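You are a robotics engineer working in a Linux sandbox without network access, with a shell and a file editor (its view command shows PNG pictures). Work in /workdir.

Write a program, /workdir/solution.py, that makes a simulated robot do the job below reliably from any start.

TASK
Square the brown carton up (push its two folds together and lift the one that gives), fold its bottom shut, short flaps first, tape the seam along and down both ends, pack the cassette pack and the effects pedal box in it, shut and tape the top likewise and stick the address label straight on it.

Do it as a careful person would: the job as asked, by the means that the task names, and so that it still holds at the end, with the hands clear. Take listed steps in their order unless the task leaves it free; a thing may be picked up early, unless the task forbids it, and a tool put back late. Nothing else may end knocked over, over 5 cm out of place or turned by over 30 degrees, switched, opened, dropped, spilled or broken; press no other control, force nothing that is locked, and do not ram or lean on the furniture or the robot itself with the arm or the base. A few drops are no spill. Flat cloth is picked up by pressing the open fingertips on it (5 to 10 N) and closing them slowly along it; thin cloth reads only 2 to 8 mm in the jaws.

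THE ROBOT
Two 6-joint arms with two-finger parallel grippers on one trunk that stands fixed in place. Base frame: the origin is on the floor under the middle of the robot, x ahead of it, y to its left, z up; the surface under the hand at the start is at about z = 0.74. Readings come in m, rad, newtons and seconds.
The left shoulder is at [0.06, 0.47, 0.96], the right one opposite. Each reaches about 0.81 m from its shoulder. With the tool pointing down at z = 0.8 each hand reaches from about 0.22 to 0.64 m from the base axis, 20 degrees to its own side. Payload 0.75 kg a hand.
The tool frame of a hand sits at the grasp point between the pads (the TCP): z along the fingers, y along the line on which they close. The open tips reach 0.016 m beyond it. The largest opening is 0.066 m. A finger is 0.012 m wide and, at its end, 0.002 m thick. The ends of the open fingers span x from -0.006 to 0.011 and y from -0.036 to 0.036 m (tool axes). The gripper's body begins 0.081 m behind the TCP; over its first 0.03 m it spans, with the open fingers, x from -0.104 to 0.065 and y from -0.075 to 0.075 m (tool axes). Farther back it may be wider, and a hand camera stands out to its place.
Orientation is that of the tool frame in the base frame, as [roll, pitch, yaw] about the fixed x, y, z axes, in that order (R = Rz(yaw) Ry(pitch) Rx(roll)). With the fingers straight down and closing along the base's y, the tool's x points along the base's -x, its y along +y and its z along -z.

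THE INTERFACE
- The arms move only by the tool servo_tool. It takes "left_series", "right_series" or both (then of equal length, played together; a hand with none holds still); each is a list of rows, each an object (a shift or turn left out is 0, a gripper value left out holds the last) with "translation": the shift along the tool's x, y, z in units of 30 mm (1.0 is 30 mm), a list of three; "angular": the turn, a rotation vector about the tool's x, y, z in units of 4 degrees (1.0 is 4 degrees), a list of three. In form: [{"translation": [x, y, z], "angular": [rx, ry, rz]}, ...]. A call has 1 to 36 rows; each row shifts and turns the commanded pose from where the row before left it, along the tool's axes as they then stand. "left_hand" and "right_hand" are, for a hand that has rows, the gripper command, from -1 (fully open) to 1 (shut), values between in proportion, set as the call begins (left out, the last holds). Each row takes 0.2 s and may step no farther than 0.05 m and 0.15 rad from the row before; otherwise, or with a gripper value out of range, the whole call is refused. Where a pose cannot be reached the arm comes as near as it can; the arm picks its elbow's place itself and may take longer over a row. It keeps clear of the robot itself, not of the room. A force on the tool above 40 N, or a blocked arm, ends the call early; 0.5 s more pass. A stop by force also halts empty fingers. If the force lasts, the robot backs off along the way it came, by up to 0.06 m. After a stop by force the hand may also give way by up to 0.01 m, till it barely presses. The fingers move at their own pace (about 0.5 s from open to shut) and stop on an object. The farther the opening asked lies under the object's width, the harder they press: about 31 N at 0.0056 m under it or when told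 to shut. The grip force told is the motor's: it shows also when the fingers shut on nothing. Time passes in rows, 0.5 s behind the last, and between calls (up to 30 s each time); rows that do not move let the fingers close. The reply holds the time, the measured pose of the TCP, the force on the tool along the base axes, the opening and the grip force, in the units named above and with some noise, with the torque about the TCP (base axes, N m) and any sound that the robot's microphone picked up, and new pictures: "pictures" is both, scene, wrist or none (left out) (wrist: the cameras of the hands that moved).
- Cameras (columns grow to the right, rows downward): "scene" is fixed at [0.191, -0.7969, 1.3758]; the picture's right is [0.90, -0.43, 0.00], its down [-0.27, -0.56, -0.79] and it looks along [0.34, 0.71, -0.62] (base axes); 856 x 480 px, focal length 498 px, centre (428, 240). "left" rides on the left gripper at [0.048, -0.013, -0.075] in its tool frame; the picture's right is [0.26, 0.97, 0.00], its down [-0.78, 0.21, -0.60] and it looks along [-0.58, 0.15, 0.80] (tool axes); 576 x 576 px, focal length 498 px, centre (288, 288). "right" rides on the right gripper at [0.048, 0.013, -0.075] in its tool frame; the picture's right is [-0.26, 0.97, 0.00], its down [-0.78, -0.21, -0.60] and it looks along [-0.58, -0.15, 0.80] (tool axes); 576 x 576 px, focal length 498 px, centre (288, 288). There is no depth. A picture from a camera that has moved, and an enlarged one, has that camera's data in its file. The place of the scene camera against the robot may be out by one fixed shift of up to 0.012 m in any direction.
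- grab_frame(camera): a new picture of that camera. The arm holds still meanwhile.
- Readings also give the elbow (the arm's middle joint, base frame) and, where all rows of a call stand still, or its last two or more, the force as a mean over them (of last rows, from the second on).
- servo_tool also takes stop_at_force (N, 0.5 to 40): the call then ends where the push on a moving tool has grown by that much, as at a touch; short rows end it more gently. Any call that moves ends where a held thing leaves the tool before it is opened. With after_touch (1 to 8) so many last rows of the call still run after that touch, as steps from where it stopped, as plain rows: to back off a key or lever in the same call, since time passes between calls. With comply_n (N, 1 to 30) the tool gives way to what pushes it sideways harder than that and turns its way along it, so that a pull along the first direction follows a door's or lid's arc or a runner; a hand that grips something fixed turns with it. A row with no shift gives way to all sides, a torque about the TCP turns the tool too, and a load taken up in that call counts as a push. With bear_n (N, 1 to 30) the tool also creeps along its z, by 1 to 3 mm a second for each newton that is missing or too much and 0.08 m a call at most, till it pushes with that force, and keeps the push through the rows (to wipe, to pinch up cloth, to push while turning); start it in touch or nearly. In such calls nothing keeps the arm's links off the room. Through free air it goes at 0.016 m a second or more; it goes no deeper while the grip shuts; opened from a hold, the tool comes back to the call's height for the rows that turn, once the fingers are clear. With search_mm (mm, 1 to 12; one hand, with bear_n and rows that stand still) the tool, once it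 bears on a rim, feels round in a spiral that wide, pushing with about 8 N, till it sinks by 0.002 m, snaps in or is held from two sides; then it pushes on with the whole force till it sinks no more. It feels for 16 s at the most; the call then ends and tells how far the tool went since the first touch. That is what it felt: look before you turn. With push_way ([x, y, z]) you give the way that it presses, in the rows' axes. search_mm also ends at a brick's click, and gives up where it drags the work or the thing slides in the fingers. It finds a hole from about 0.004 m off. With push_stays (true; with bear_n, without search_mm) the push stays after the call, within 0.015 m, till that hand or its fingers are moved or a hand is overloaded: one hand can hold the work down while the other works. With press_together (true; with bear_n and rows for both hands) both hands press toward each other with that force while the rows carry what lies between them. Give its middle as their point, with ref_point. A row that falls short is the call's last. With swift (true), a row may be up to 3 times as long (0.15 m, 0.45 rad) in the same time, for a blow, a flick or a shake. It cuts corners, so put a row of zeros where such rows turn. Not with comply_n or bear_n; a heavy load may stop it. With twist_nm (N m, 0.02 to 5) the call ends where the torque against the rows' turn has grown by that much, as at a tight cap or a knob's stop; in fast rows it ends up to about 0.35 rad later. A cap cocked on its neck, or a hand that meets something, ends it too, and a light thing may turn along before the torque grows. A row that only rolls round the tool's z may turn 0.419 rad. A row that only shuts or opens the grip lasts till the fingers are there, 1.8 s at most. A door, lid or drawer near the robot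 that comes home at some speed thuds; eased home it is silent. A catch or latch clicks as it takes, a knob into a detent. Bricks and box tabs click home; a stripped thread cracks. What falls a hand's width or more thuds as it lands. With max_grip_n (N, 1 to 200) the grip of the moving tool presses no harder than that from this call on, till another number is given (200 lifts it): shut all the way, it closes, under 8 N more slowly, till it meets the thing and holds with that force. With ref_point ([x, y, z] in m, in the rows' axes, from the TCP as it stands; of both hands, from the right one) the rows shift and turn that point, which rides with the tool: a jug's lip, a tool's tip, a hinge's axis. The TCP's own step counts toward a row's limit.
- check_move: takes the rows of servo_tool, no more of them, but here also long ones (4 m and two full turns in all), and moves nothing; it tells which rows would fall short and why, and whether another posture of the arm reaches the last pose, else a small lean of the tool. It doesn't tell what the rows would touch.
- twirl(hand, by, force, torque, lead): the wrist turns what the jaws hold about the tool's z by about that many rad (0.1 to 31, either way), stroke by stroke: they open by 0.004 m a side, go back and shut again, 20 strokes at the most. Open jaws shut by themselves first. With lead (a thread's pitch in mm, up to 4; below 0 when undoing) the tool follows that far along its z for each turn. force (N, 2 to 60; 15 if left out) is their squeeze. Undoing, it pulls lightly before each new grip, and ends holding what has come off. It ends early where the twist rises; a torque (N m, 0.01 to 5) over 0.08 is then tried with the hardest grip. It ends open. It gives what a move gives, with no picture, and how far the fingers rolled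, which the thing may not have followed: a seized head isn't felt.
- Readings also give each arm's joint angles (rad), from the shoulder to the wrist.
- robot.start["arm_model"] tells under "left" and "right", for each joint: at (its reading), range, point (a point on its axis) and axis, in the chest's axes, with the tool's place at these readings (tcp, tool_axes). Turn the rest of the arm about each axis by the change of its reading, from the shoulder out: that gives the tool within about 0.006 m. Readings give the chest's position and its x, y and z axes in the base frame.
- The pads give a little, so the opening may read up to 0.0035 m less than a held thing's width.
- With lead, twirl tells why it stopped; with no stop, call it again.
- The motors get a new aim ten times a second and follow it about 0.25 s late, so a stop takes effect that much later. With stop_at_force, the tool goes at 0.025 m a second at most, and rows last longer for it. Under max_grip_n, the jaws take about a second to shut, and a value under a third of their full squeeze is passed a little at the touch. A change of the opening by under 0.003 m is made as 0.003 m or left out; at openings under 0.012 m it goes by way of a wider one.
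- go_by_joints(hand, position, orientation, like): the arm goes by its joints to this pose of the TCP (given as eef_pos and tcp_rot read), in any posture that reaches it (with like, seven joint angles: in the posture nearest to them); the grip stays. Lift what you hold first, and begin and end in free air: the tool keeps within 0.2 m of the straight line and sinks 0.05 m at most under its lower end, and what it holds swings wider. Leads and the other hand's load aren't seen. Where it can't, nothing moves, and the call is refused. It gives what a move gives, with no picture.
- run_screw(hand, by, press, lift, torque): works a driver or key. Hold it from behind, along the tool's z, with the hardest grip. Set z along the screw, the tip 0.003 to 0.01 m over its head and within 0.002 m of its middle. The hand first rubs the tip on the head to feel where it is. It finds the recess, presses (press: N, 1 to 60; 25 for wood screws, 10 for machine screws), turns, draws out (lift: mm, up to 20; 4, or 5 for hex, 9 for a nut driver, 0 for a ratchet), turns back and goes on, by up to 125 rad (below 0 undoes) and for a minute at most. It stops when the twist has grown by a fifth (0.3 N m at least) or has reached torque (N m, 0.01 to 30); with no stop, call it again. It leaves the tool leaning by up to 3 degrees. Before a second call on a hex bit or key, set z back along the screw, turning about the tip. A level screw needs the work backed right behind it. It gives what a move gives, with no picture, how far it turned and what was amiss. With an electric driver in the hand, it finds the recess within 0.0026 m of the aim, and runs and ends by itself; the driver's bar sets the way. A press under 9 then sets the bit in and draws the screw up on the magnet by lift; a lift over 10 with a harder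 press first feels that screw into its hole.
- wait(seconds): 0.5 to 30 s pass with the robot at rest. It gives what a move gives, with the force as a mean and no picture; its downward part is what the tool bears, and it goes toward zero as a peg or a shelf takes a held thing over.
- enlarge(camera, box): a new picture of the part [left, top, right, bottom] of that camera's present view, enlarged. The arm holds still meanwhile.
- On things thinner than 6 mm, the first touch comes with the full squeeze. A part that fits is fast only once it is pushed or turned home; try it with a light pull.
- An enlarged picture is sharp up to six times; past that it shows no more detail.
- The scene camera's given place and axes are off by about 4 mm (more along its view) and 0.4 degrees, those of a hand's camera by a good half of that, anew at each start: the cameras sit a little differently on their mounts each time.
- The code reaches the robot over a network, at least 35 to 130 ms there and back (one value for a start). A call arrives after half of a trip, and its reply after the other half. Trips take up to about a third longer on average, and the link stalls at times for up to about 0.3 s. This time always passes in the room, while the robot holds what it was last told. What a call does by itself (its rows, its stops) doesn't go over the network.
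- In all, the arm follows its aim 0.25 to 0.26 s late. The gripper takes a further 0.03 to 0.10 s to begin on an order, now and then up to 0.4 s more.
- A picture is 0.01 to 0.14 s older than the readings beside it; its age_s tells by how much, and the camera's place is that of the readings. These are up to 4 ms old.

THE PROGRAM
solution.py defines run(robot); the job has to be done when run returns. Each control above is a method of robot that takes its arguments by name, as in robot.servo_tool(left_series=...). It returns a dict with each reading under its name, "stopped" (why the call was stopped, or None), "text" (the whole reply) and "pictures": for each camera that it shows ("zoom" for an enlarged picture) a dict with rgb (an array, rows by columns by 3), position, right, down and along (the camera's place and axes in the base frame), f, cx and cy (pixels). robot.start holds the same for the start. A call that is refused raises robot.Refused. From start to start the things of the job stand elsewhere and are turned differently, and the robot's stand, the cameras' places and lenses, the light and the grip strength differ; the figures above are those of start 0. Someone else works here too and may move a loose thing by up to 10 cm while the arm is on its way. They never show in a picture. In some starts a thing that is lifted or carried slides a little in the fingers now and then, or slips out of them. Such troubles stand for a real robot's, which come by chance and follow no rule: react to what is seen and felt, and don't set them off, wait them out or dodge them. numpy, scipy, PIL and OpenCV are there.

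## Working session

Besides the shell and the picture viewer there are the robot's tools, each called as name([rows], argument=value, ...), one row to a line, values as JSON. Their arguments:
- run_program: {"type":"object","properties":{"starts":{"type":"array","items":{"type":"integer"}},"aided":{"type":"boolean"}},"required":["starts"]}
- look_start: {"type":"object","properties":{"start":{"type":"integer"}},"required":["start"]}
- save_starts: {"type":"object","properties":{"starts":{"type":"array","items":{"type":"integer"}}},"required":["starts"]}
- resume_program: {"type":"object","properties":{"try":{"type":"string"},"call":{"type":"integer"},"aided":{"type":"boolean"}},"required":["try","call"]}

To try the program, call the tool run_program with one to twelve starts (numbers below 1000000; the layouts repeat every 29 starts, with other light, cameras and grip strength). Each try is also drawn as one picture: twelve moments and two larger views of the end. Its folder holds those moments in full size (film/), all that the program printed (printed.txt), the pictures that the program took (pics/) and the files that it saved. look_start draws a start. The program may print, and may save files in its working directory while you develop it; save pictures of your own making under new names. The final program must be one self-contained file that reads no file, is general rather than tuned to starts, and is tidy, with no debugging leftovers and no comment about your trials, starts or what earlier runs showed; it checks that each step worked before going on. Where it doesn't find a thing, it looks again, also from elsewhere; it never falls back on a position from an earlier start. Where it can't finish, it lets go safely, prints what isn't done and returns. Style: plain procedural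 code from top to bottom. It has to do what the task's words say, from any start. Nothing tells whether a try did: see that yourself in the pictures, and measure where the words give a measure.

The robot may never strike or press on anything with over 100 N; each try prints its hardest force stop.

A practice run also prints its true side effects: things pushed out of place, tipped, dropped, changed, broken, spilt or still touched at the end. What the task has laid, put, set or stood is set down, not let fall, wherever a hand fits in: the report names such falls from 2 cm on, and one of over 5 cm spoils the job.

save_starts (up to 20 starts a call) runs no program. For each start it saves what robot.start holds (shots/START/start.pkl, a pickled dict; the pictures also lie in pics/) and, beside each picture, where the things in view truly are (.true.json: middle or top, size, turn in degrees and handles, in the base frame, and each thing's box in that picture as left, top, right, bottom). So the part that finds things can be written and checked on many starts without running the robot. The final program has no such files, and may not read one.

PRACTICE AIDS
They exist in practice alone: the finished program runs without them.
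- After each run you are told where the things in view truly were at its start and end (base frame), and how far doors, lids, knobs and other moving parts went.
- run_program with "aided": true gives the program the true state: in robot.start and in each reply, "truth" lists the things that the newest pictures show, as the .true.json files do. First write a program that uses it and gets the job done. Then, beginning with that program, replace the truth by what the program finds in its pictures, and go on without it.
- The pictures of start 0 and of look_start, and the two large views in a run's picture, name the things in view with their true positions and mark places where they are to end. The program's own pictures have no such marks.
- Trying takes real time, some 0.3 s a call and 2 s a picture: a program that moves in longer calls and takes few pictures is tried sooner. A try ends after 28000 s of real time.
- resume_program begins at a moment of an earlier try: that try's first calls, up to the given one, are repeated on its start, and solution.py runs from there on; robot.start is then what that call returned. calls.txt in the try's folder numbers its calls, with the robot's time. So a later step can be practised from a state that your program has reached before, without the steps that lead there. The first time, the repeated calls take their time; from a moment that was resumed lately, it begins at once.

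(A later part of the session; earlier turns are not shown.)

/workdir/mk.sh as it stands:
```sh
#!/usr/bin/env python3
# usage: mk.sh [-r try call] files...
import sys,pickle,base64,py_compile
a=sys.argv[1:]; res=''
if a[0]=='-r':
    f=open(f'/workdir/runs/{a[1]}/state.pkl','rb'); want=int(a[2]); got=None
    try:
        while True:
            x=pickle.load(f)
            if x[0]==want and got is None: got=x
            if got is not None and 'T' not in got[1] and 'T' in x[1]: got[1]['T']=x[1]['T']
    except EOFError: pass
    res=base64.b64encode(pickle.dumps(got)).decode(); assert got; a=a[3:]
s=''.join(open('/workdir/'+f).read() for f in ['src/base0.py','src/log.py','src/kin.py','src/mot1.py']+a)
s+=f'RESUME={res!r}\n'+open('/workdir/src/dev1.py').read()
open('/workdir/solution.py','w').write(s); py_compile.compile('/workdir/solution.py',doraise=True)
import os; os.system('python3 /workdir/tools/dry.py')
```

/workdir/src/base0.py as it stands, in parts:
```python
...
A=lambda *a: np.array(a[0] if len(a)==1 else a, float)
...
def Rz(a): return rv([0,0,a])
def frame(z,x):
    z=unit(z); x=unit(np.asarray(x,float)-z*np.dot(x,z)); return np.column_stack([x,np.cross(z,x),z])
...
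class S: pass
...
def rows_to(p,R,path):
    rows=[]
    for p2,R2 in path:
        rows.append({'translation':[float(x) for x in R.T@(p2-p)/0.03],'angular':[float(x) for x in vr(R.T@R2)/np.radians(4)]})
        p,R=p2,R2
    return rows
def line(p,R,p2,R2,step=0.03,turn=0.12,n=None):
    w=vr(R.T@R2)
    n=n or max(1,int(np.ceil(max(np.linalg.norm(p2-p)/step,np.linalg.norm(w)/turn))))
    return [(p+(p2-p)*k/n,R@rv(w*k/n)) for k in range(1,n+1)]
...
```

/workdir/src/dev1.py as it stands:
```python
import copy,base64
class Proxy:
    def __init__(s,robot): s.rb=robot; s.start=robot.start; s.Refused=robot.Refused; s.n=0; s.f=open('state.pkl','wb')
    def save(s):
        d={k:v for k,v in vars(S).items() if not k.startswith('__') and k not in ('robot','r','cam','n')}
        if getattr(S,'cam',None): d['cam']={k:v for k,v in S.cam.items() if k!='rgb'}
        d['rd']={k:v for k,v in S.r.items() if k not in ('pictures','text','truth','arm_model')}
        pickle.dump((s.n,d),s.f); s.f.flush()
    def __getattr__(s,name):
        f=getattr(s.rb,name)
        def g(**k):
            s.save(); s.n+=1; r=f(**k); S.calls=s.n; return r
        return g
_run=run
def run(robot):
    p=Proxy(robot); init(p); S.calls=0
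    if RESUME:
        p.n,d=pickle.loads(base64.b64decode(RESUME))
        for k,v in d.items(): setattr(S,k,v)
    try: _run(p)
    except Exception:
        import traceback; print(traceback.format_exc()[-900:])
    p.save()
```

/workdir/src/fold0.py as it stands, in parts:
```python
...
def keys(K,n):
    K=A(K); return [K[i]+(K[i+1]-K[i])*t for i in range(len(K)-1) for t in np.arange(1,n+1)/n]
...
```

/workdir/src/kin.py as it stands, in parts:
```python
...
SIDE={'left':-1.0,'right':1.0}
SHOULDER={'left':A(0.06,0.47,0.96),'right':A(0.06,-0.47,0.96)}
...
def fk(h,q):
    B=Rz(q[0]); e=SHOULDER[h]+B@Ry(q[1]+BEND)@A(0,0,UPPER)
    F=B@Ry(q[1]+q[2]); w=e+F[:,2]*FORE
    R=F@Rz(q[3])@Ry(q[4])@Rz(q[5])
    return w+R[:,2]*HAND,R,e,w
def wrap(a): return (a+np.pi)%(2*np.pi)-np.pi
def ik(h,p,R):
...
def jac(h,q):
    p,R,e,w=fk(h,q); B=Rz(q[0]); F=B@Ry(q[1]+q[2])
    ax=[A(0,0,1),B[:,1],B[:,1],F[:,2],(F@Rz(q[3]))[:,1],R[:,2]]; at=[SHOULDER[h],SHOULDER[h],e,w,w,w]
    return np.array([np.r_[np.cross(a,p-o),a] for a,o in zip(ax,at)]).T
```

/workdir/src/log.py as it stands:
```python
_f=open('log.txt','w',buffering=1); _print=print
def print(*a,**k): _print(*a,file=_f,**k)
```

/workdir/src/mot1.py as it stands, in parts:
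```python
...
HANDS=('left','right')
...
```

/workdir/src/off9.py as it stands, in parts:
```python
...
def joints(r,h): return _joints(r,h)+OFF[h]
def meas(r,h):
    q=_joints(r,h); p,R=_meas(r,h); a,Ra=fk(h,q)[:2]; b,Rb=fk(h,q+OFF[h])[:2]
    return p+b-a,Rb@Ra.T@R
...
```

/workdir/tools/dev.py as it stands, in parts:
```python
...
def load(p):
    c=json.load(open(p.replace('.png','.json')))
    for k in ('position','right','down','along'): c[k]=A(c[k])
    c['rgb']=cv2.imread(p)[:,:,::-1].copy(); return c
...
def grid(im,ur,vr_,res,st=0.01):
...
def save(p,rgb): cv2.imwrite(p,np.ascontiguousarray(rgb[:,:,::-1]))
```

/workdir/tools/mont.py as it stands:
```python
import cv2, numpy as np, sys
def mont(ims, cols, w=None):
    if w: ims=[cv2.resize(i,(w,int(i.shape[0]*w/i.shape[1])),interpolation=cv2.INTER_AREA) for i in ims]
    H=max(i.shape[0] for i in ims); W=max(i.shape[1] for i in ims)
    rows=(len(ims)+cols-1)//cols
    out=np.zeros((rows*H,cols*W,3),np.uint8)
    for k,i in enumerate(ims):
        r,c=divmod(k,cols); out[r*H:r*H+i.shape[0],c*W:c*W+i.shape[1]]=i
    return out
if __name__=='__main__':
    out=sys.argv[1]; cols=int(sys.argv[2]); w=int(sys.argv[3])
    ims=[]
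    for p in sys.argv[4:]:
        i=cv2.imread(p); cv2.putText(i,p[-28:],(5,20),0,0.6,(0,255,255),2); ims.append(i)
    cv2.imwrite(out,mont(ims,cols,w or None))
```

View /workdir/view/a.png

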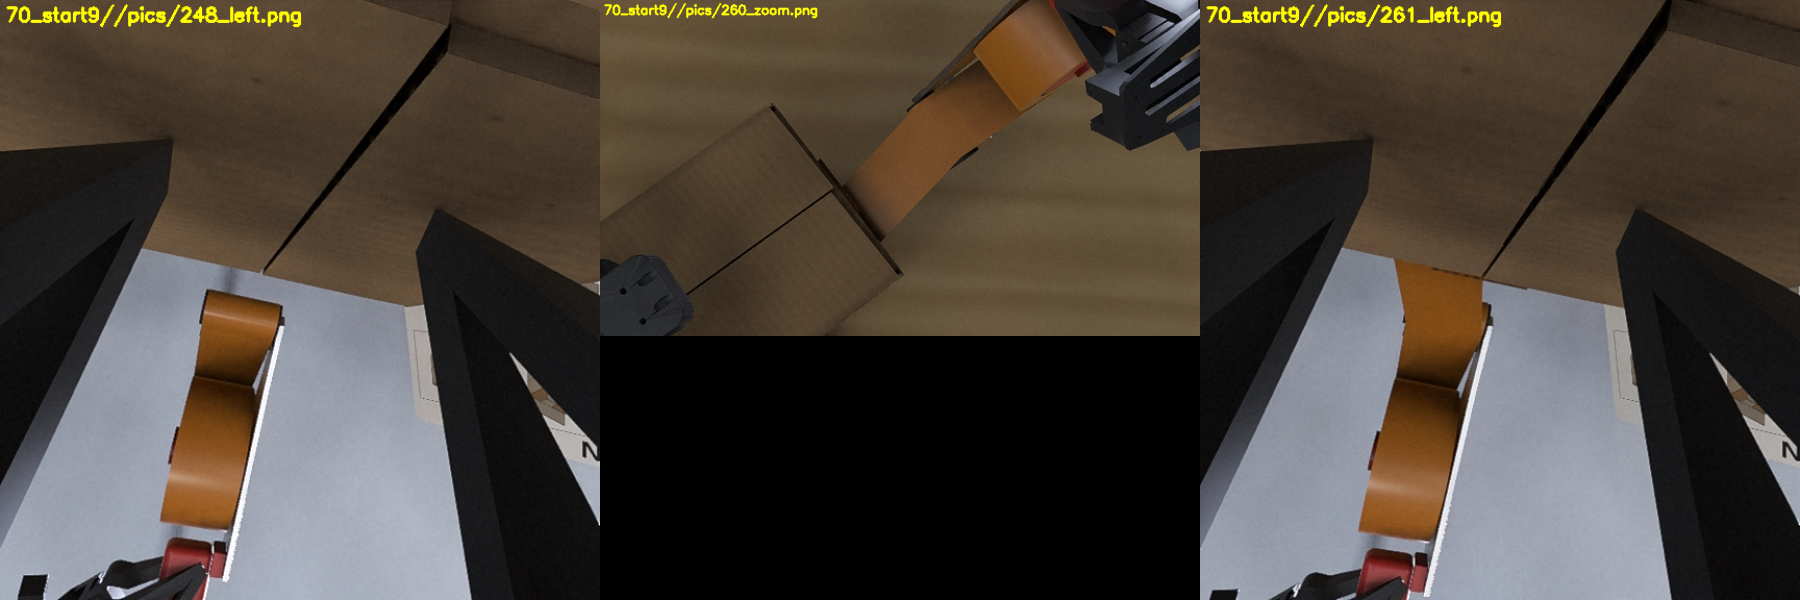

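```bash
cd /workdir; cat tools/dev.py; cat > tools/stiff.py <<'EOF'
exec(open('/workdir/tools/dev.py').read())
import glob
for run in (['06[1-9]_start9','070_start9'],['050_start38'],['05[01]_start33']):
  D={'left':[],'right':[]}
  for pat in run:
   for f in glob.glob(f'/workdir/runs/{pat}/state.pkl'):
    fh=open(f,'rb')
    try:
        while True:
            n,d=pickle.load(fh); r=d['rd']
            if r.get('stopped'): continue
            for h in D:
                q=joints(r,h); s=ik(h,*d['sent'][h])
                if not s: continue
                qc=min(s,key=lambda x:np.abs(wrap(x-q)).sum())
                s=ik(h,*meas(r,h))
                if not s: continue
                qm=min(s,key=lambda x:np.abs(wrap(x-q)).sum())
                if abs(q[4])<0.3: continue
                D[h].append(np.r_[wrap(qc-qm),jac(h,q).T@np.r_[r[h+'_contact_force'],r[h+'_torque']],qm-q])
    except EOFError: pass
  for h in D:
    X=np.unique(np.array(D[h]).round(5),axis=0)
    if not len(X): continue
    print(run,h,len(X))
    for j in range(6):
        a=np.polyfit(X[:,j],X[:,6+j],1); res=X[:,6+j]-np.polyval(a,X[:,j])
        print('   ',j,'K',(-a[0]).round(1),'b',a[1].round(3),'res',res.std().round(3),'dq pct',np.percentile(X[:,j],[5,25,50,75,95]).round(4),'tau pct',np.percentile(X[:,6+j],[5,25,50,75,95]).round(2))
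EOF
python3 tools/stiff.py
```

```text
import sys,os,glob
os.chdir('/workdir')
exec(open('src/base0.py').read()); exec(open('src/kin.py').read())
sys.path.insert(0,'/workdir/tools')
from mont import mont
def load(p):
    c=json.load(open(p.replace('.png','.json')))
    for k in ('position','right','down','along'): c[k]=A(c[k])
    c['rgb']=cv2.imread(p)[:,:,::-1].copy(); return c
def rect(cam,o,u,v,ur,vr_,res=0.0005):
    a=np.arange(ur[0],ur[1],res); b=np.arange(vr_[1],vr_[0],-res)
    P=o+a[None,:,None]*u+b[:,None,None]*v
    px=project(cam,P).astype(np.float32)
    return cv2.remap(cam['rgb'],px[...,0],px[...,1],cv2.INTER_CUBIC)
def grid(im,ur,vr_,res,st=0.01):
    im=im.copy(); ov=im.copy()
    for a in np.arange(np.ceil(ur[0]/st)*st,ur[1],st):
        x=int(round((a-ur[0])/res)); cv2.line(ov,(x,0),(x,im.shape[0]),(0,255,255),1)
        if round(a/st)%2==0: cv2.putText(im,str(int(round(a*1000))),(x-12,12),0,0.4,(255,255,255),1)
    for b in np.arange(np.ceil(vr_[0]/st)*st,vr_[1],st):
        y=int(round((vr_[1]-b)/res)); cv2.line(ov,(0,y),(im.shape[1],y),(0,255,255),1)
        if round(b/st)%2==0: cv2.putText(im,str(int(round(b*1000))),(2,y+4),0,0.4,(255,255,255),1)
    return cv2.addWeighted(im,0.8,ov,0.2,0)
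def save(p,rgb): cv2.imwrite(p,np.ascontiguousarray(rgb[:,:,::-1]))
['06[1-9]_start9', '070_start9'] left 157
    0 K 86.5 b -0.001 res 0.547 dq pct [-0.0042 -0.0014  0.0007  0.0015  0.005 ] tau pct [-0.94 -0.27  0.03  0.25  0.66]
    1 K 157.8 b -0.714 res 1.862 dq pct [-0.0211  0.0145  0.0244  0.0431  0.0437] tau pct [-9.19 -8.38 -3.06 -0.2   1.43]
    2 K 230.0 b -2.038 res 1.736 dq pct [-0.0153 -0.0062  0.0071  0.0076  0.0164] tau pct [-6.01 -5.54 -2.25 -0.11  2.02]
    3 K 35.2 b 0.048 res 0.46 dq pct [-0.0132 -0.0066  0.0036  0.0058  0.0281] tau pct [-1.9  -0.08  0.06  0.19  0.94]
    4 K 91.8 b -0.254 res 0.885 dq pct [-0.0096 -0.0045  0.001   0.015   0.0158] tau pct [-2.04 -1.84 -0.51  0.34  1.45]
    5 K 5.3 b -0.003 res 0.062 dq pct [-0.0185 -0.002  -0.      0.0069  0.0182] tau pct [-0.16 -0.04 -0.02  0.02  0.16]
['06[1-9]_start9', '070_start9'] right 163
    0 K 20.6 b -0.027 res 0.841 dq pct [0.0034 0.0101 0.0192 0.0312 0.0417] tau pct [-2.27 -0.79 -0.25  0.07  0.7 ]
    1 K 59.5 b 1.544 res 1.874 dq pct [-0.0093  0.0077  0.0311  0.0368  0.0489] tau pct [-4.19 -0.85  0.24  1.33  3.9 ]
    2 K 78.1 b -0.178 res 1.35 dq pct [-0.0284 -0.0184 -0.0063  0.0032  0.0151] tau pct [-1.53 -0.73 -0.31  1.58  3.96]
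    3 K 0.4 b -0.159 res 0.556 dq pct [-0.0302 -0.0165 -0.0046  0.0113  0.0436] tau pct [-1.32 -0.31 -0.06  0.08  0.48]
    4 K -16.7 b 0.237 res 0.846 dq pct [-0.0274 -0.0097  0.0002  0.0093  0.0145] tau pct [-1.24 -0.34  0.09  0.8   1.8 ]
    5 K 3.0 b -0.019 res 0.169 dq pct [-0.0399 -0.0021  0.0047  0.023   0.0666] tau pct [-0.44 -0.03  0.    0.03  0.09]
['050_start38'] left 60
    0 K -0.3 b 0.07 res 0.548 dq pct [-0.01   -0.0093 -0.0045 -0.0004  0.0034] tau pct [-0.86 -0.17 -0.02  0.17  1.12]
    1 K 8.8 b 0.139 res 0.516 dq pct [-0.0281 -0.0084  0.0026  0.0062  0.0137] tau pct [-0.71 -0.06  0.11  0.27  1.18]
    2 K 118.5 b -0.815 res 0.805 dq pct [-0.0199 -0.0099 -0.0087 -0.001   0.009 ] tau pct [-1.98 -0.79 -0.09  0.44  2.36]
    3 K -4.4 b -0.052 res 0.205 dq pct [-0.0131 -0.0027  0.0068  0.0087  0.009 ] tau pct [-0.4  -0.16 -0.05  0.08  0.31]
    4 K 19.6 b 0.128 res 0.906 dq pct [-0.0083  0.0001  0.0106  0.0123  0.0131] tau pct [-1.3  -0.47 -0.11  0.23  1.96]
    5 K 0.1 b -0.003 res 0.027 dq pct [-0.0067 -0.0054 -0.0039  0.0015  0.0111] tau pct [-0.05 -0.02 -0.01  0.01  0.04]
['050_start38'] right 58
    0 K -39.6 b -0.41 res 0.582 dq pct [0.0001 0.0042 0.0102 0.0112 0.0125] tau pct [-1.36 -0.17  0.05  0.2   0.58]
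    1 K 15.6 b 0.086 res 0.347 dq pct [-0.0214 -0.0125 -0.005  -0.0005  0.013 ] tau pct [-0.48 -0.02  0.14  0.38  0.75]
    2 K 93.7 b -0.188 res 0.721 dq pct [-0.0106 -0.004  -0.0034 -0.0006  0.0102] tau pct [-1.18 -0.58 -0.23  0.61  1.76]
    3 K 5.9 b -0.066 res 0.207 dq pct [-0.0264 -0.0162 -0.0154 -0.011  -0.001 ] tau pct [-0.29 -0.13  0.02  0.19  0.39]
    4 K 10.5 b -0.017 res 0.687 dq pct [-0.0166 -0.0008  0.0035  0.0041  0.0074] tau pct [-0.92 -0.39 -0.21  0.11  1.29]
    5 K -0.8 b -0.002 res 0.036 dq pct [-0.0035  0.0065  0.0107  0.012   0.0154] tau pct [-0.07 -0.01  0.01  0.03  0.05]
```

```bash
cd /workdir; cat exp/id1.py exp/id2.py exp/k1.py | cut -c1-250; grep -l go_by_joints exp/*.py src/*.py; python3 - <<'EOF'
import pickle,numpy as np
for i in range(0,29,3):
    s=pickle.load(open(f'/workdir/shots/{i}/start.pkl','rb'))
    print(i,s['left_eef_pos'],s['left_tcp_rot'],s['right_eef_pos'],s['right_tcp_rot'],s['left_contact_force'],s['left_torque'])
print(s.keys())
EOF
```

```text
def run(robot):
    init(robot); D=[]
    def go(dq,n=1,tag=0):
        P={}
        for h in HANDS:
            P[h]=[fk(h,Q[h]+dq*(k+1)/n)[:2] for k in range(n)]; Q[h]=Q[h]+dq
        play(**P)
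        D.append((tag,[(Q[h].copy(),joints(S.r,h),A(S.r[h+'_contact_force']),A(S.r[h+'_torque'])) for h in HANDS]))
    for tag,(pl,pr,zl,zr) in enumerate(((A(0.4,0.15,0.95),A(0.4,-0.25,0.95),A(0,0,-1),A(0,0,-1)),(A(0.42,-0.0,0.9),A(0.45,-0.3,1.0),A(0.4,-0.6,-0.7),A(0.2,0.8,-0.4)))):
        jmv('right',pr,frame(zr,[-1,0,0])); jmv('left',pl,frame(zl,[-1,0,0]))
        Q={h:min(ik(h,*S.cmd[h]),key=lambda s:np.abs(s-joints(S.r,h)).sum()) for h in HANDS}
        o=np.ones(6)
        go(o*0.05,2,tag); go(-o*0.1,4,tag)
        for k in range(8): go(o*0.008,1,tag)
        go(o*0.036,1,tag); go(o*0,3,tag)
        for k in range(8): go(-o*0.008,1,tag)
        go(-o*0.036,1,tag); go(o*0,3,tag); go(o*0.1,12,tag); go(-o*0.1,12,tag)
    pickle.dump(D,open('id.pkl','wb'))
def run(robot):
    init(robot); rng=np.random.default_rng(0)
    for pl,pr,zl,zr in ((A(0.42,-0.0,0.87),A(0.45,-0.3,0.85),A(0.4,-0.6,-0.7),A(0.0,0.0,-1)),):
        jmv('right',pr,frame(zr,[-1,0,0])); jmv('left',pl,frame(zl,[-1,0,0]))
        for h in HANDS: sh(h); settle(h,1); sh(h); settle(h,1); sh(h); print(S.sag[h])
        for d in ([0,0,-.02],[0,0,.005],[.02,0,0],[0,0,-.004],[0,.02,0],[-.03,0,0],[0,-.03,0],[0,0,.003],[0,0,.03],[.05,.05,-.05]):
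            play(**{h:path(h,S.cmd[h][0]+d,step=0.01) for h in HANDS})
            print(d,[((meas(S.r,h)[0]-S.cmd[h][0])*1000).round(1) for h in HANDS])
    print(S.r['text'])
    mv('left',A(0.35,0.3,1.0)); mv('right',(A(0.36,-0.01,0.87),frame([0.52,0.85,0],[-1,0,0])@Rz(0.5))); sh('right')
    print(robot.check_move(right_series=rows_to(*S.sent['right'],path('right',A(0.25,-0.01,0.87))))['text'])
    mv('right',A(0.25,-0.01,0.87)); sh('right'); print(S.r['text'])
def chk(h,way):
    rows=rows_to(*S.sent[h],way)
    r=S.robot.check_move(**{h+'_series':rows}); return r['text']
def run(robot):
    first=True
    for name,R in (('fwd,cam up',frame([1,0,0],[0,0,1])),('fwd,dummy right',frame([1,0,0],[0,1,0])),('45 down',frame([1,0,-1],[0,1,0]))):
      for y in (-0.1,-0.3):
        for z in (0.82,0.9,1.0,1.1):
            xs=np.arange(0.30,-0.05,-0.01)
            way=[(A(0.35,y,z)+R[:,2]*0.2,R)]+[(A(x,y,z)+R[:,2]*0.2,R) for x in xs]
            t=chk('right',way)
            if first: print(t); first=False
            print(name,y,z,t[:230].replace('\n',' '))
exp/e2.py
0 [0.3515, 0.0407, 1.0048] [3.129, -0.007, 3.14] [0.3601, -0.2126, 0.9916] [-3.133, -0.009, -3.14] [0.2, -0.3, -1.3] [0.01, -0.01, -0.01]
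3 [0.3501, 0.6907, 1.0481] [-3.119, -0.028, 3.142] [0.3629, -0.2076, 0.9979] [-3.133, -0.009, -3.141] [-0.1, 0.0, 0.2] [0.0, 0.02, -0.04]
6 [0.3423, 0.0901, 1.0147] [3.131, -0.007, 3.14] [0.3253, -0.1408, 1.0586] [-3.135, -0.005, -3.14] [-0.1, -0.1, -0.1] [0.0, -0.02, -0.02]
9 [0.3638, 0.2062, 1.0514] [3.133, -0.01, 3.14] [0.3937, -0.1404, 0.9682] [-3.132, -0.009, -3.14] [-0.3, 0.0, 0.5] [0.02, -0.02, 0.03]
12 [0.3719, 0.1906, 1.0169] [3.136, -0.009, 3.14] [0.2625, -0.1227, 1.0828] [-3.133, -0.003, -3.14] [-0.1, -0.2, 0.1] [0.01, -0.02, -0.01]
15 [0.326, 0.1395, 1.0533] [3.131, -0.007, 3.14] [0.3325, -0.1214, 1.0353] [-3.129, -0.009, -3.14] [1.3, -0.6, 1.1] [0.01, 0.0, 0.0]
18 [0.3346, 0.1168, 1.0394] [3.131, -0.009, 3.14] [0.3982, -0.201, 0.9985] [-3.135, -0.011, 3.141] [0.9, -0.7, -0.2] [0.03, 0.02, -0.01]
21 [0.2685, 0.1103, 1.0748] [3.131, -0.005, 3.14] [0.3726, -0.1902, 1.0208] [-3.133, -0.009, -3.14] [-0.2, 0.4, 0.3] [0.02, 0.03, -0.01]
24 [0.3167, 0.1601, 1.0567] [3.133, -0.007, 3.14] [0.3203, -0.1516, 1.0329] [-3.133, -0.005, -3.141] [0.3, 0.0, 0.5] [-0.01, -0.01, 0.03]
27 [0.3349, 0.1143, 1.0142] [3.135, -0.007, 3.138] [0.3858, -0.161, 0.9678] [-3.131, -0.011, -3.138] [0.3, -0.4, -0.8] [0.0, -0.04, 0.0]
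dict_keys(['stopped', 'text', 'time_s', 'left_eef_pos', 'left_tcp_rot', 'left_contact_force', 'left_torque', 'left_width', 'left_gripper_force', 'left_joint angles', 'left_elbow', 'right_eef_pos', 'right_tcp_rot', 'right_contact_force', 'right_torque', 'right_width', 'right_gripper_force', 'right_joint angles', 'right_elbow', 'chest position', 'chest axes', 'pictures', 'arm_model'])
```

```bash
cd /workdir; cat exp/e2.py | head -20; cat > exp/id3.py <<'EOF'
def run(robot):
    rng=np.random.default_rng(0); D=[]
    def raw(P,**k):
        a={h+'_series':rows_to(*S.sent[h],P[h]) for h in P}; S.r=robot.servo_tool(**a,**k)
        for h in P: S.sent[h]=P[h][-1]
        if S.r['stopped']: print('STOP',S.r['text'])
    Q={}
    for h,p in (('left',A(0.38,0.22,1.0)),('right',A(0.40,-0.25,1.0))):
        R=frame(A(0.3,0.2*SIDE[h],-1),[-1,0,0]); S.r=robot.go_by_joints(hand=h,position=list(p),orientation=list(Rot.from_matrix(R).as_euler('xyz')))
        print(S.r['text']); S.sent[h]=(p,R); Q[h]=min(ik(h,p,R),key=lambda s:np.abs(s-joints(S.r,h)).sum())
    Q0=dict(Q)
    def go(Q2,tag):
        n=max(2,int(max(np.abs(Q2[h]-Q[h]).max() for h in HANDS)/0.03)+1)
        raw({h:[fk(h,Q[h]+(Q2[h]-Q[h])*(k+1)/n)[:2] for k in range(n)] for h in HANDS})
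        D.append((tag,[(Q2[h].copy(),Q2[h]-Q[h],joints(S.r,h),A(S.r[h+'_contact_force']),A(S.r[h+'_torque']),meas(S.r,h)) for h in HANDS])); Q.update(Q2)
    for k in range(40):
        while True:
            Q2={h:Q0[h]+rng.uniform(-1,1,6)*A(0.35,0.4,0.4,0.5,0.5,0.8) for h in HANDS}; P={h:fk(h,Q2[h])[0] for h in HANDS}
            if all(P[h][2]>0.92 and 0.25<P[h][0]<0.6 and P[h][1]*SIDE[h]<-0.12 and np.abs(Q2[h]-Q[h]).max()<1.0 for h in HANDS): break
        go(Q2,0)
    go(Q0,0); o=np.ones(6)
    go({h:Q[h]+o*0.06 for h in HANDS},1)
    for k in range(14): go({h:Q[h]-o*0.004 for h in HANDS},2)
    for k in range(14): go({h:Q[h]+o*0.004 for h in HANDS},3)
    pickle.dump(D,open('id.pkl','wb'))
EOF
./mk.sh exp/id3.py
```

```text
def run(robot):
    init(robot)
    T=truth(robot.start); g=T['red tape gun']; c=A(g['centre']); a=np.radians(g['yaw']); u=A(np.cos(a),np.sin(a),0); v=A(-u[1],u[0],0)
    down=frame([0,0,-1],[-1,0,0])
    r=move('left',A(0.25,0.5,1.1),down)
    P=A(0.45,-0.12,1.0)
    R=frame([0,1,0],[0,0,-1])
    print(robot.check_move(right_series=rows_to(*S.cmd['right'],[(P,R)]))['text'])
    r=robot.go_by_joints(hand='right',position=list(P),orientation=list(Rot.from_matrix(R).as_euler('xyz'))); S.r=r; S.cmd['right']=(P,R); print(r['text']); show()
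    zoom(P-A(0,0.1,0),0.12)
    move('right',P,R@Rz(np.pi/2)); show(); zoom(P-A(0,0.1,0),0.12)
    move('right',P,R@Rz(np.pi/2),grip=1); move('right',P,R@Rz(np.pi/2),grip=1); move('right',P,R); show(); zoom(P-A(0,0.1,0),0.12)
    move('right',A(0.45,-0.3,1.0),down,grip=-1); show()
    n=c+u*0.14
    for pos,look in ((n+A(-0.03,0,0.17),n),(n+A(0,0.14,0.13),n),(n+A(0.05,-0.15,0.13),n)):
        # camera at pos looking at look
        best=None
        for roll in np.radians(np.arange(0,360,15)):
            al=unit(look-pos); x=unit(np.cross(al,[0.3,1,0.1])); x=rv(al*roll)@x
            C=np.column_stack([x,np.cross(al,x),al])
dry ok
```

run_program(starts=[9,38], aided=true)

```text
start 9: the program ran to its end; ended at 274 s after 72 calls; force stops 0; side effects: none; picture: runs/071_start9/film.png
truly, at the start (base frame, m): brown carton middle [0.49, -0.055, 0.742], turned -90.0 degrees; cassette pack middle [0.548, 0.108, 0.775], turned 164.0 degrees; brown carton inside top [0.445, -0.055, 0.818], turned -90.0 degrees; effects pedal box middle [0.387, 0.18, 0.764], turned -94.0 degrees; address label middle [0.62, 0.24, 0.815], turned -90.0 degrees; brown carton back bottom flap middle [0.401, -0.205, 0.751], turned to 0.0 degrees (shut 90.0, open 0.0); brown carton front bottom flap middle [0.401, -0.055, 0.742], turned to 0.0 degrees (shut 90.0, open 0.0); brown carton back wall middle [0.49, -0.205, 0.751], turned to 178.0 degrees (shut 90.0, open 0.0); brown carton left bottom flap middle [0.405, -0.025, 0.748], turned to 0.0 degrees (shut 90.0, open 0.0); brown carton left wall middle [0.49, -0.025, 0.748], turned to 2.0 degrees (shut 90.0, open 0.0); brown carton back top flap middle [0.579, -0.205, 0.751], turned to 0.0 degrees (shut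 90.0, open 0.0); brown carton front top flap middle [0.579, -0.055, 0.742], turned to 0.0 degrees (shut 90.0, open 0.0); brown carton left top flap middle [0.575, -0.025, 0.748], turned to 0.0 degrees (shut 90.0, open 0.0); label feeder middle [0.646, 0.24, 0.777], turned -90.0 degrees; red tape gun middle [0.529, -0.486, 0.769], turned 10.0 degrees
truly, at the end (base frame, m): brown carton middle [0.49, -0.055, 0.742], turned -90.0 degrees; cassette pack middle [0.548, 0.108, 0.775], turned 164.0 degrees; brown carton inside top [0.445, -0.055, 0.818], turned -90.0 degrees; effects pedal box middle [0.387, 0.18, 0.764], turned -94.0 degrees; address label middle [0.62, 0.24, 0.815], turned -90.0 degrees; brown carton back bottom flap middle [0.401, -0.205, 0.751], turned to 0.0 degrees (shut 90.0, open 0.0); brown carton back wall middle [0.49, -0.205, 0.751], turned to 178.0 degrees (shut 90.0, open 0.0); brown carton front bottom flap middle [0.401, -0.055, 0.742], turned to 0.0 degrees (shut 90.0, open 0.0); brown carton left bottom flap middle [0.405, -0.025, 0.748], turned to 0.0 degrees (shut 90.0, open 0.0); brown carton back top flap middle [0.579, -0.205, 0.751], turned to 0.0 degrees (shut 90.0, open 0.0); brown carton left wall middle [0.49, -0.025, 0.748], turned to 2.0 degrees (shut 90.0, open 0.0); label feeder middle [0.646, 0.24, 0.777], turned -90.0 degrees; brown carton front top flap middle [0.579, -0.055, 0.742], turned to 0.0 degrees (shut 90.0, open 0.0); red tape gun middle [0.529, -0.486, 0.769], turned 10.0 degrees; brown carton left top flap middle [0.575, -0.025, 0.748], turned to 0.0 degrees (shut 90.0, open 0.0)
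truly, parts that move: brown carton back bottom flap turns from 90 (shut) to 0 (open) degrees: 0 at the start, 0 to 0 on the way, 0 at the end; brown carton front bottom flap turns from 90 (shut) to 0 (open) degrees: 0 at the start, 0 to 0 on the way, 0 at the end; brown carton back wall turns from 90 (shut) to 0 (open) degrees: 178 at the start, 178 to 178 on the way, 178 at the end; brown carton left bottom flap turns from 90 (shut) to 0 (open) degrees: 0 at the start, 0 to 0 on the way, 0 at the end; brown carton left wall turns from 90 (shut) to 0 (open) degrees: 2 at the start, 2 to 2 on the way, 2 at the end; brown carton back top flap turns from 90 (shut) to 0 (open) degrees: 0 at the start, 0 to 0 on the way, 0 at the end; brown carton front top flap turns from 90 (shut) to 0 (open) degrees: 0 at the start, 0 to 0 on the way, 0 at the end; brown carton left top flap turns from 90 (shut) to 0 (open) degrees: 0 at the start, 0 to 0 on the way, 0 at the end

start 38: the program ran to its end; ended at 278 s after 72 calls; force stops 0; side effects: none; picture: runs/071_start38/film.png
truly, at the start (base frame, m): brown carton middle [0.49, -0.055, 0.742], turned -90.0 degrees; cassette pack middle [0.548, 0.108, 0.775], turned 164.0 degrees; brown carton inside top [0.445, -0.055, 0.818], turned -90.0 degrees; effects pedal box middle [0.387, 0.18, 0.764], turned -94.0 degrees; address label middle [0.62, 0.24, 0.815], turned -90.0 degrees; brown carton left bottom flap middle [0.405, -0.025, 0.748], turned to 0.0 degrees (shut 90.0, open 0.0); brown carton front bottom flap middle [0.401, -0.055, 0.742], turned to 0.0 degrees (shut 90.0, open 0.0); brown carton back bottom flap middle [0.401, -0.205, 0.751], turned to 0.0 degrees (shut 90.0, open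 0.0); brown carton left wall middle [0.49, -0.025, 0.748], turned to 2.0 degrees (shut 90.0, open 0.0); brown carton back wall middle [0.49, -0.205, 0.751], turned to 178.0 degrees (shut 90.0, open 0.0); label feeder middle [0.646, 0.24, 0.777], turned -90.0 degrees; brown carton left top flap middle [0.575, -0.025, 0.748], turned to 0.0 degrees (shut 90.0, open 0.0); brown carton front top flap middle [0.579, -0.055, 0.742], turned to 0.0 degrees (shut 90.0, open 0.0)
truly, at the end (base frame, m): brown carton middle [0.49, -0.055, 0.742], turned -90.0 degrees; cassette pack middle [0.548, 0.108, 0.775], turned 164.0 degrees; brown carton inside top [0.445, -0.055, 0.818], turned -90.0 degrees; effects pedal box middle [0.387, 0.18, 0.764], turned -94.0 degrees; address label middle [0.62, 0.24, 0.815], turned -90.0 degrees; brown carton back bottom flap middle [0.401, -0.205, 0.751], turned to 0.0 degrees (shut 90.0, open 0.0); brown carton back wall middle [0.49, -0.205, 0.751], turned to 178.0 degrees (shut 90.0, open 0.0); brown carton front bottom flap middle [0.401, -0.055, 0.742], turned to 0.0 degrees (shut 90.0, open 0.0); brown carton left bottom flap middle [0.405, -0.025, 0.748], turned to 0.0 degrees (shut 90.0, open 0.0); brown carton back top flap middle [0.579, -0.205, 0.751], turned to 0.0 degrees (shut 90.0, open 0.0); brown carton left wall middle [0.49, -0.025, 0.748], turned to 2.0 degrees (shut 90.0, open 0.0); label feeder middle [0.646, 0.24, 0.777], turned -90.0 degrees; brown carton front top flap middle [0.579, -0.055, 0.742], turned to 0.0 degrees (shut 90.0, open 0.0); red tape gun middle [0.529, -0.486, 0.769], turned 10.0 degrees; brown carton left top flap middle [0.575, -0.025, 0.748], turned to 0.0 degrees (shut 90.0, open 0.0)
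truly, parts that move: brown carton left bottom flap turns from 90 (shut) to 0 (open) degrees: 0 at the start, 0 to 0 on the way, 0 at the end; brown carton front bottom flap turns from 90 (shut) to 0 (open) degrees: 0 at the start, 0 to 0 on the way, 0 at the end; brown carton back bottom flap turns from 90 (shut) to 0 (open) degrees: 0 at the start, 0 to 0 on the way, 0 at the end; brown carton left wall turns from 90 (shut) to 0 (open) degrees: 2 at the start, 2 to 2 on the way, 2 at the end; brown carton back wall turns from 90 (shut) to 0 (open) degrees: 178 at the start, 178 to 178 on the way, 178 at the end; brown carton left top flap turns from 90 (shut) to 0 (open) degrees: 0 at the start, 0 to 0 on the way, 0 at the end; brown carton front top flap turns from 90 (shut) to 0 (open) degrees: 0 at the start, 0 to 0 on the way, 0 at the end; brown carton back top flap turns from 90 (shut) to 0 (open) degrees: 0 at the start, 0 to 0 on the way, 0 at the end
```

```bash
cd /workdir; head -22 runs/071_start9/log.txt | cut -c1-200; cat > tools/stiff2.py <<'EOF'
exec(open('/workdir/tools/dev.py').read())
import matplotlib; matplotlib.use('Agg'); import matplotlib.pyplot as plt
fig,ax=plt.subplots(4,6,figsize=(18,11))
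for k,run in enumerate(('071_start9','071_start38')):
  D=pickle.load(open(f'runs/{run}/id.pkl','rb'))
  for i,h in enumerate(('left','right')):
    X=[]
    for tag,d in D:
        qc,mv,q,F,T,m=d[i]; qm=min(ik(h,*m),key=lambda x:np.abs(wrap(x-q)).sum())
        X.append(np.r_[qc-qm,jac(h,q).T@np.r_[F,T],mv,tag,qm-q])
    X=np.array(X); print(run,h,np.abs(X[:,19:]).mean(0))
    for j in range(6):
        a=ax[2*k+i,j]; a.scatter(X[:,j],X[:,6+j],c=np.where(X[:,18]>0,X[:,18],np.sign(X[:,12+j])*0.5),s=12,cmap='jet'); a.grid(); a.set_title(f'{run} {h} {j}')
plt.tight_layout(); plt.savefig('view/a.png',dpi=80)
EOF
python3 tools/stiff2.py
```

```text
time_s: 1.5
left_eef_pos: [0.38, 0.2179, 0.9868]
left_tcp_rot: [-2.96, 0.251, -3.097]
left_contact_force: [5.1, -4.2, 1.5]
left_torque: [0.03, 0.09, 0.03]
left_width: 0.066
left_gripper_force: 0.0
left_joint angles: [0.681, -0.003, 0.0, 1.854, -0.031, 0.984, 0.714]
left_elbow: [0.105, 0.4331, 1.26]
right_eef_pos: [0.3936, -0.1402, 0.9681]
right_tcp_rot: [-3.132, -0.009, -3.14]
right_contact_force: [0.9, 0.6, 1.4]
right_torque: [-0.02, 0.06, -0.01]
right_width: 0.066
right_gripper_force: 0.1
right_joint angles: [0.78, 0.412, 0.0, 1.302, 0.0, 1.44, 0.777]
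right_elbow: [0.1839, -0.3469, 1.211]
chest position: [-0.0004, -0.0, 0.96]
chest axes: [[1.0, 0.0, 0.0], [0.0, 1.0, 0.0], [0.0, 0.0, 1.0]]
time_s: 2.9
left_eef_pos: [0.38, 0.2181, 0.9867]
left_tcp_rot: [-2.958, 0.251, -3.097]Traceback (most recent call last):
  File "/workdir/tools/stiff2.py", line 2, in <module>
    import matplotlib; matplotlib.use('Agg'); import matplotlib.pyplot as plt
    ^^^^^^^^^^^^^^^^^
ModuleNotFoundError: No module named 'matplotlib'
```

View /workdir/view/a.png

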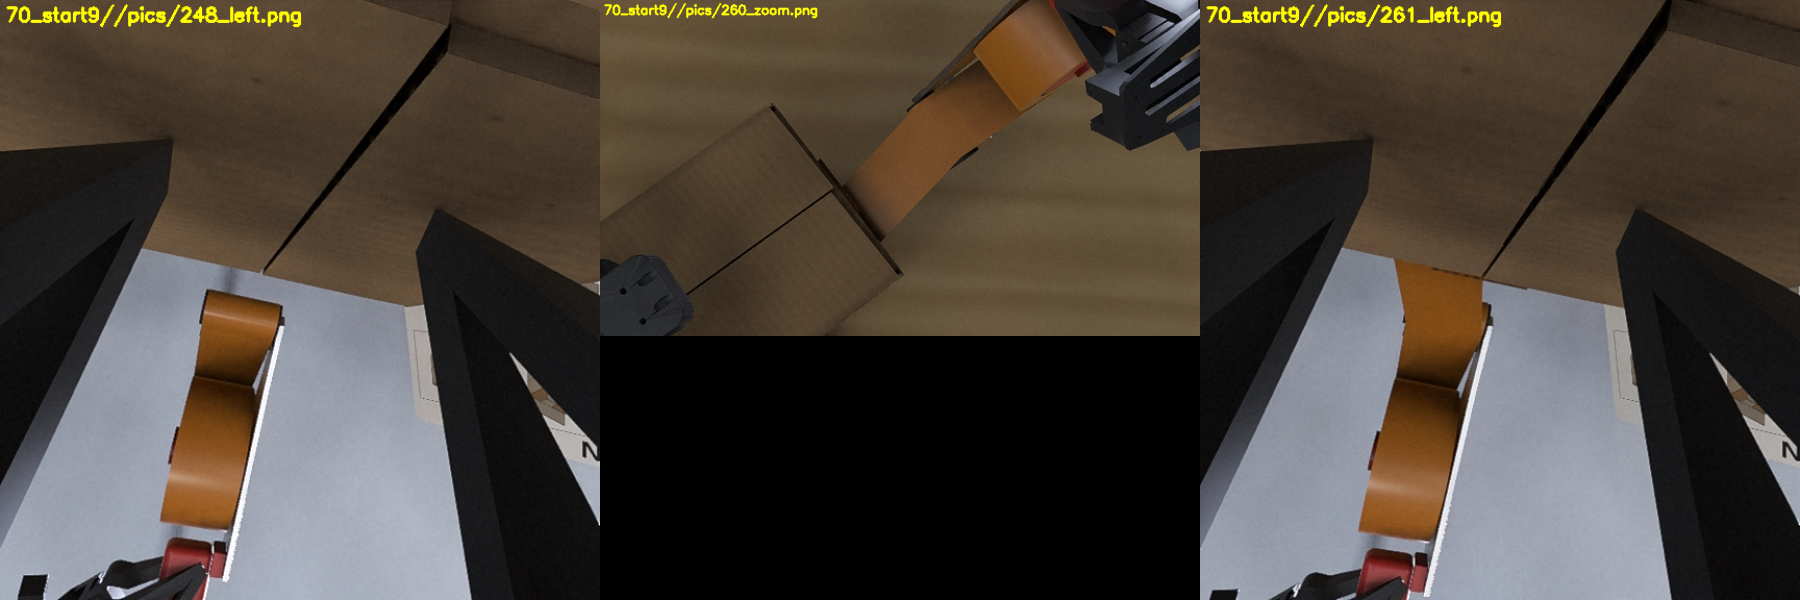

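```bash
cd /workdir; cat >> tools/dev.py <<'EOF'
def plot(x,y,c=None,title='',W=300,H=240):
    im=np.full((H,W,3),255,np.uint8); x,y=np.asarray(x,float),np.asarray(y,float)
    x0,x1,y0,y1=x.min(),x.max()+1e-12,y.min(),y.max()+1e-12; X=lambda v:int(10+(v-x0)/(x1-x0)*(W-20)); Y=lambda v:int(H-18-(v-y0)/(y1-y0)*(H-50))
    cv2.line(im,(X(0),0),(X(0),H),(200,200,200)); cv2.line(im,(0,Y(0)),(W,Y(0)),(200,200,200))
    col=[(255,0,0),(0,0,255),(0,160,0),(255,140,0),(160,0,160),(0,0,0)]
    for i in range(len(x)): cv2.circle(im,(X(x[i]),Y(y[i])),2,col[int(c[i])%6] if c is not None else (0,0,0),-1)
    cv2.putText(im,title,(2,12),0,0.4,(0,0,0)); cv2.putText(im,f'y {y0:.3g}..{y1:.3g}',(2,25),0,0.4,(0,0,0)); cv2.putText(im,f'x {x0:.3g}..{x1:.3g}',(2,H-3),0,0.4,(0,0,0)); cv2.rectangle(im,(0,0),(W-1,H-1),(0,0,0)); return im
EOF
cat > tools/stiff2.py <<'EOF'
exec(open('/workdir/tools/dev.py').read())
rows=[]
for k,run in enumerate(('071_start9','071_start38')):
  D=pickle.load(open(f'runs/{run}/id.pkl','rb'))
  for i,h in enumerate(('left','right')):
    X=[]
    for tag,d in D:
        qc,mv,q,F,T,m=d[i]; qm=min(ik(h,*m),key=lambda x:np.abs(wrap(x-q)).sum())
        X.append(np.r_[qc-qm,jac(h,q).T@np.r_[F,T],mv,tag,qm-q])
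    X=np.array(X); print(run,h,np.abs(X[:,19:]).mean(0))
    rows.append(np.hstack([plot(X[:,j],X[:,6+j],np.where(X[:,18]>0,X[:,18]+1,X[:,12+j]>0),f'{run} {h} {j}') for j in range(6)]))
save('view/a.png',np.vstack(rows))
EOF
python3 tools/stiff2.py
```

```text
071_start9 left [0.0007 0.0006 0.0007 0.0011 0.0011 0.0016]
071_start9 right [0.0006 0.0006 0.0007 0.001  0.0011 0.0016]
071_start38 left [0.0007 0.0006 0.0007 0.0009 0.0011 0.0014]
071_start38 right [0.0006 0.0006 0.0008 0.0011 0.0013 0.0014]
```

View /workdir/view/a.png

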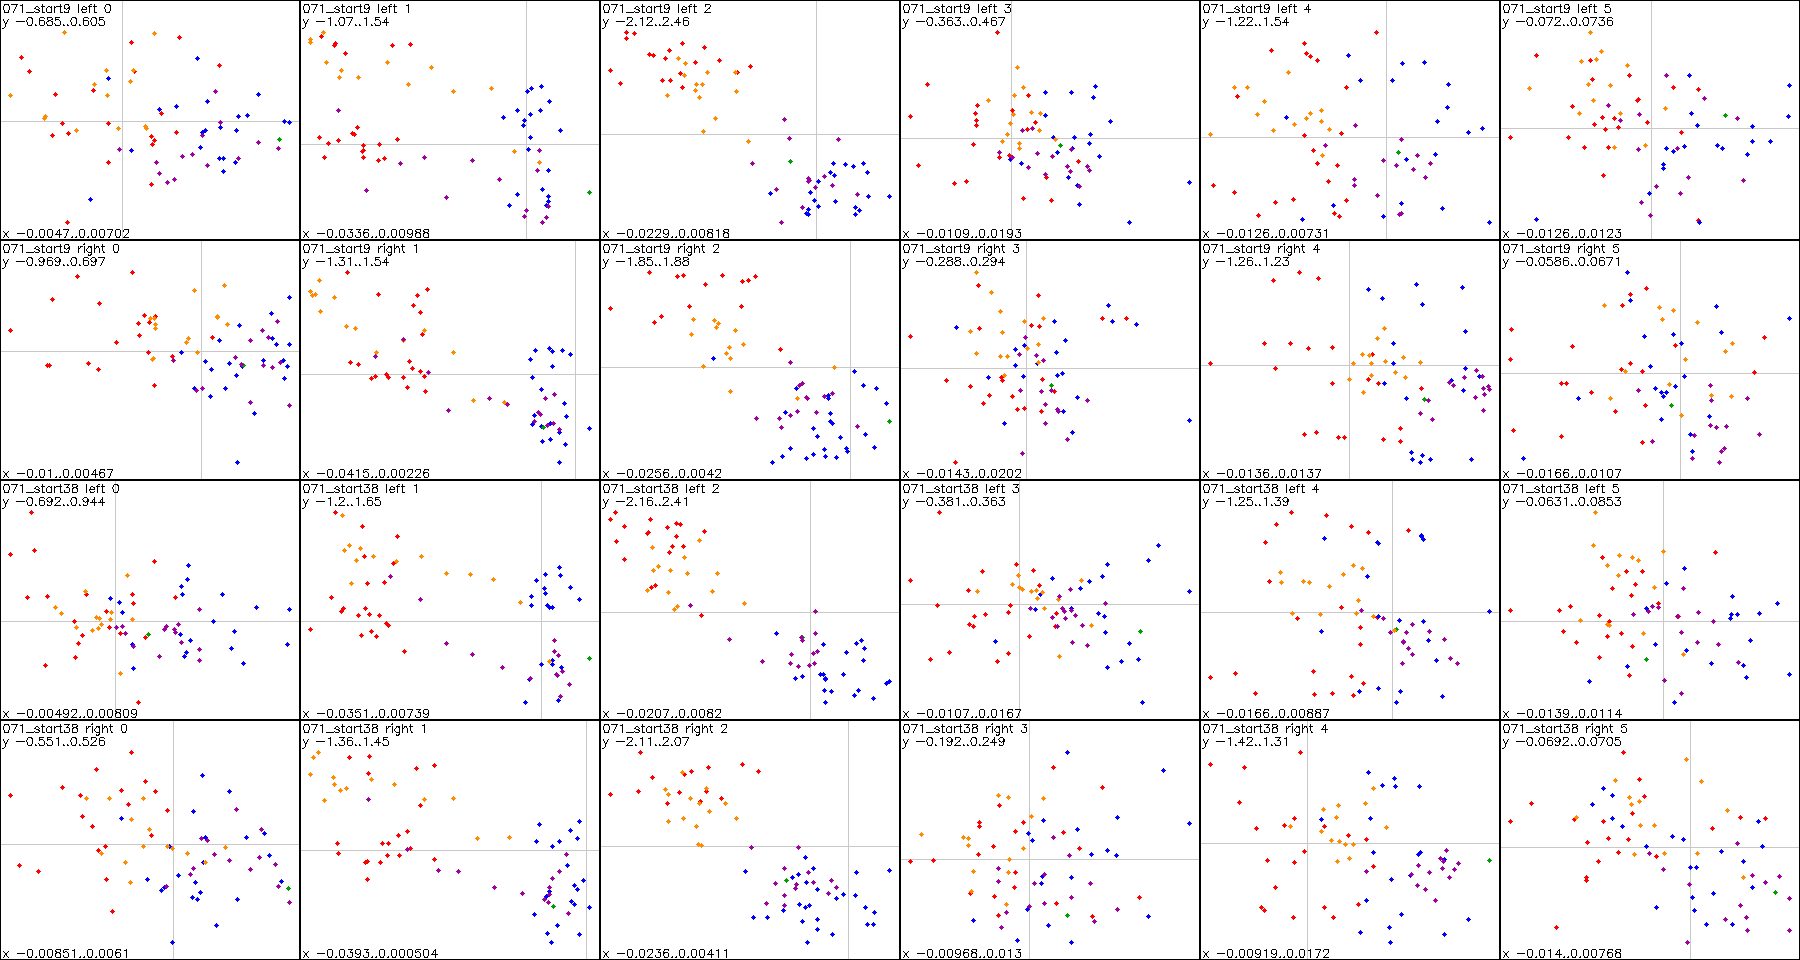

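```bash
cd /workdir; cat > tools/stiff3.py <<'EOF'
exec(open('/workdir/tools/dev.py').read())
for k,run in enumerate(('071_start9','071_start38')):
  D=pickle.load(open(f'runs/{run}/id.pkl','rb'))
  for i,h in enumerate(('left','right')):
    M=[];Y=[];Fr=[];Ts=[]
    for tag,d in D:
        if tag>1: continue
        qc,mv,q,F,T,m=d[i]; qm=min(ik(h,*m),key=lambda x:np.abs(wrap(x-q)).sum())
        p,R,e,w=fk(h,qm); J=jac(h,qm); Ji=np.linalg.inv(J)
        sk=A([[0,-p[2]+1,p[1]],[p[2]-1,0,-p[0]+0.4],[-p[1],p[0]-0.4,0]])
        E=Ji@np.block([[np.eye(3),-sk],[np.zeros((3,3)),np.eye(3)]])
        t=J.T@np.r_[0,0,-1,np.cross(-R[:,2]*0.1,[0,0,-1])]
        rho=lambda P:np.hypot(*(P-SHOULDER[h])[:2])*np.sign((P-SHOULDER[h])@Rz(qm[0])[:,0])
        G=np.zeros((6,7)); G[1,0]=rho(e); G[1,1]=t[1]; G[2,2]=t[2]; G[3,3]=t[3]; G[4,4]=t[4]; G[1,5]=1; G[2,6]=1
        ok=np.abs(mv)>0.05
        M.append(np.hstack([np.diag(np.sign(mv)),E,G])[ok]); Y.append((qc-qm)[ok]); Fr.append(np.arange(6)[ok])
    M=np.vstack(M);Y=np.concatenate(Y);Fr=np.concatenate(Fr)
    for name,cols in (('all',range(19)),('noE',[*range(6),*range(12,19)])):
        x=np.linalg.lstsq(M[:,cols],Y,rcond=None)[0]; r=Y-M[:,cols]@x
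        print(run,h,name,x.round(4),'\n    res',A([r[Fr==j].std() for j in range(6)]).round(4))
EOF
python3 tools/stiff3.py
```

```text
071_start9 left all [ 0.0027  0.0154  0.0092  0.0041  0.0037  0.0041  0.0017  0.0003 -0.0004  0.002  -0.0019  0.0008 -0.0188 -0.0183 -0.0165 -0.0605 -0.0422 -0.0089  0.0018] 
    res [0.002  0.0028 0.0033 0.0041 0.0032 0.0043]
071_start9 left noE [ 0.0022  0.0154  0.0095  0.0037  0.0035  0.0042 -0.0202 -0.0184 -0.0152 -0.0925 -0.0523 -0.0056 -0.0021] 
    res [0.0022 0.0029 0.0033 0.0041 0.0032 0.0045]
071_start9 right all [ 0.0024  0.0146  0.0069  0.0017  0.0044  0.0033 -0.0011 -0.0008  0.0042  0.0026 -0.0051  0.0018 -0.0392 -0.0025 -0.0294 -0.1189 -0.0364 -0.0053  0.0013] 
    res [0.0021 0.0024 0.0032 0.0052 0.0041 0.0058]
071_start9 right noE [ 0.0035  0.0143  0.0067  0.001   0.0053  0.0028 -0.0536  0.0085 -0.0508 -0.1445  0.0347 -0.0171  0.0075] 
    res [0.0022 0.0026 0.0033 0.0055 0.0046 0.006 ]
071_start38 left all [ 0.0033  0.015   0.0094  0.0051  0.004   0.0041  0.0019 -0.0001 -0.0001  0.0011 -0.0026  0.0007 -0.0187 -0.0184 -0.0179 -0.0743 -0.0457 -0.0094  0.0035] 
    res [0.0022 0.0022 0.0025 0.0033 0.0035 0.0041]
071_start38 left noE [ 0.0027  0.0151  0.0097  0.0046  0.0036  0.0042 -0.0166 -0.0225 -0.009  -0.1127 -0.0744 -0.0041 -0.0034] 
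    res [0.0022 0.0023 0.0026 0.0034 0.0035 0.0043]
071_start38 right all [ 0.002   0.0154  0.0068  0.0016  0.0045  0.0034 -0.0011 -0.0008  0.0026  0.0009 -0.001   0.0011 -0.0267 -0.0172  0.0002 -0.102  -0.0462 -0.0036 -0.0082] 
    res [0.002  0.0021 0.0032 0.0036 0.0036 0.0041]
071_start38 right noE [ 0.0027  0.015   0.0065  0.0011  0.006   0.003  -0.0507  0.0012 -0.035  -0.0854  0.0585 -0.0149  0.0022] 
    res [0.0023 0.0023 0.0034 0.004  0.0045 0.0045]
```

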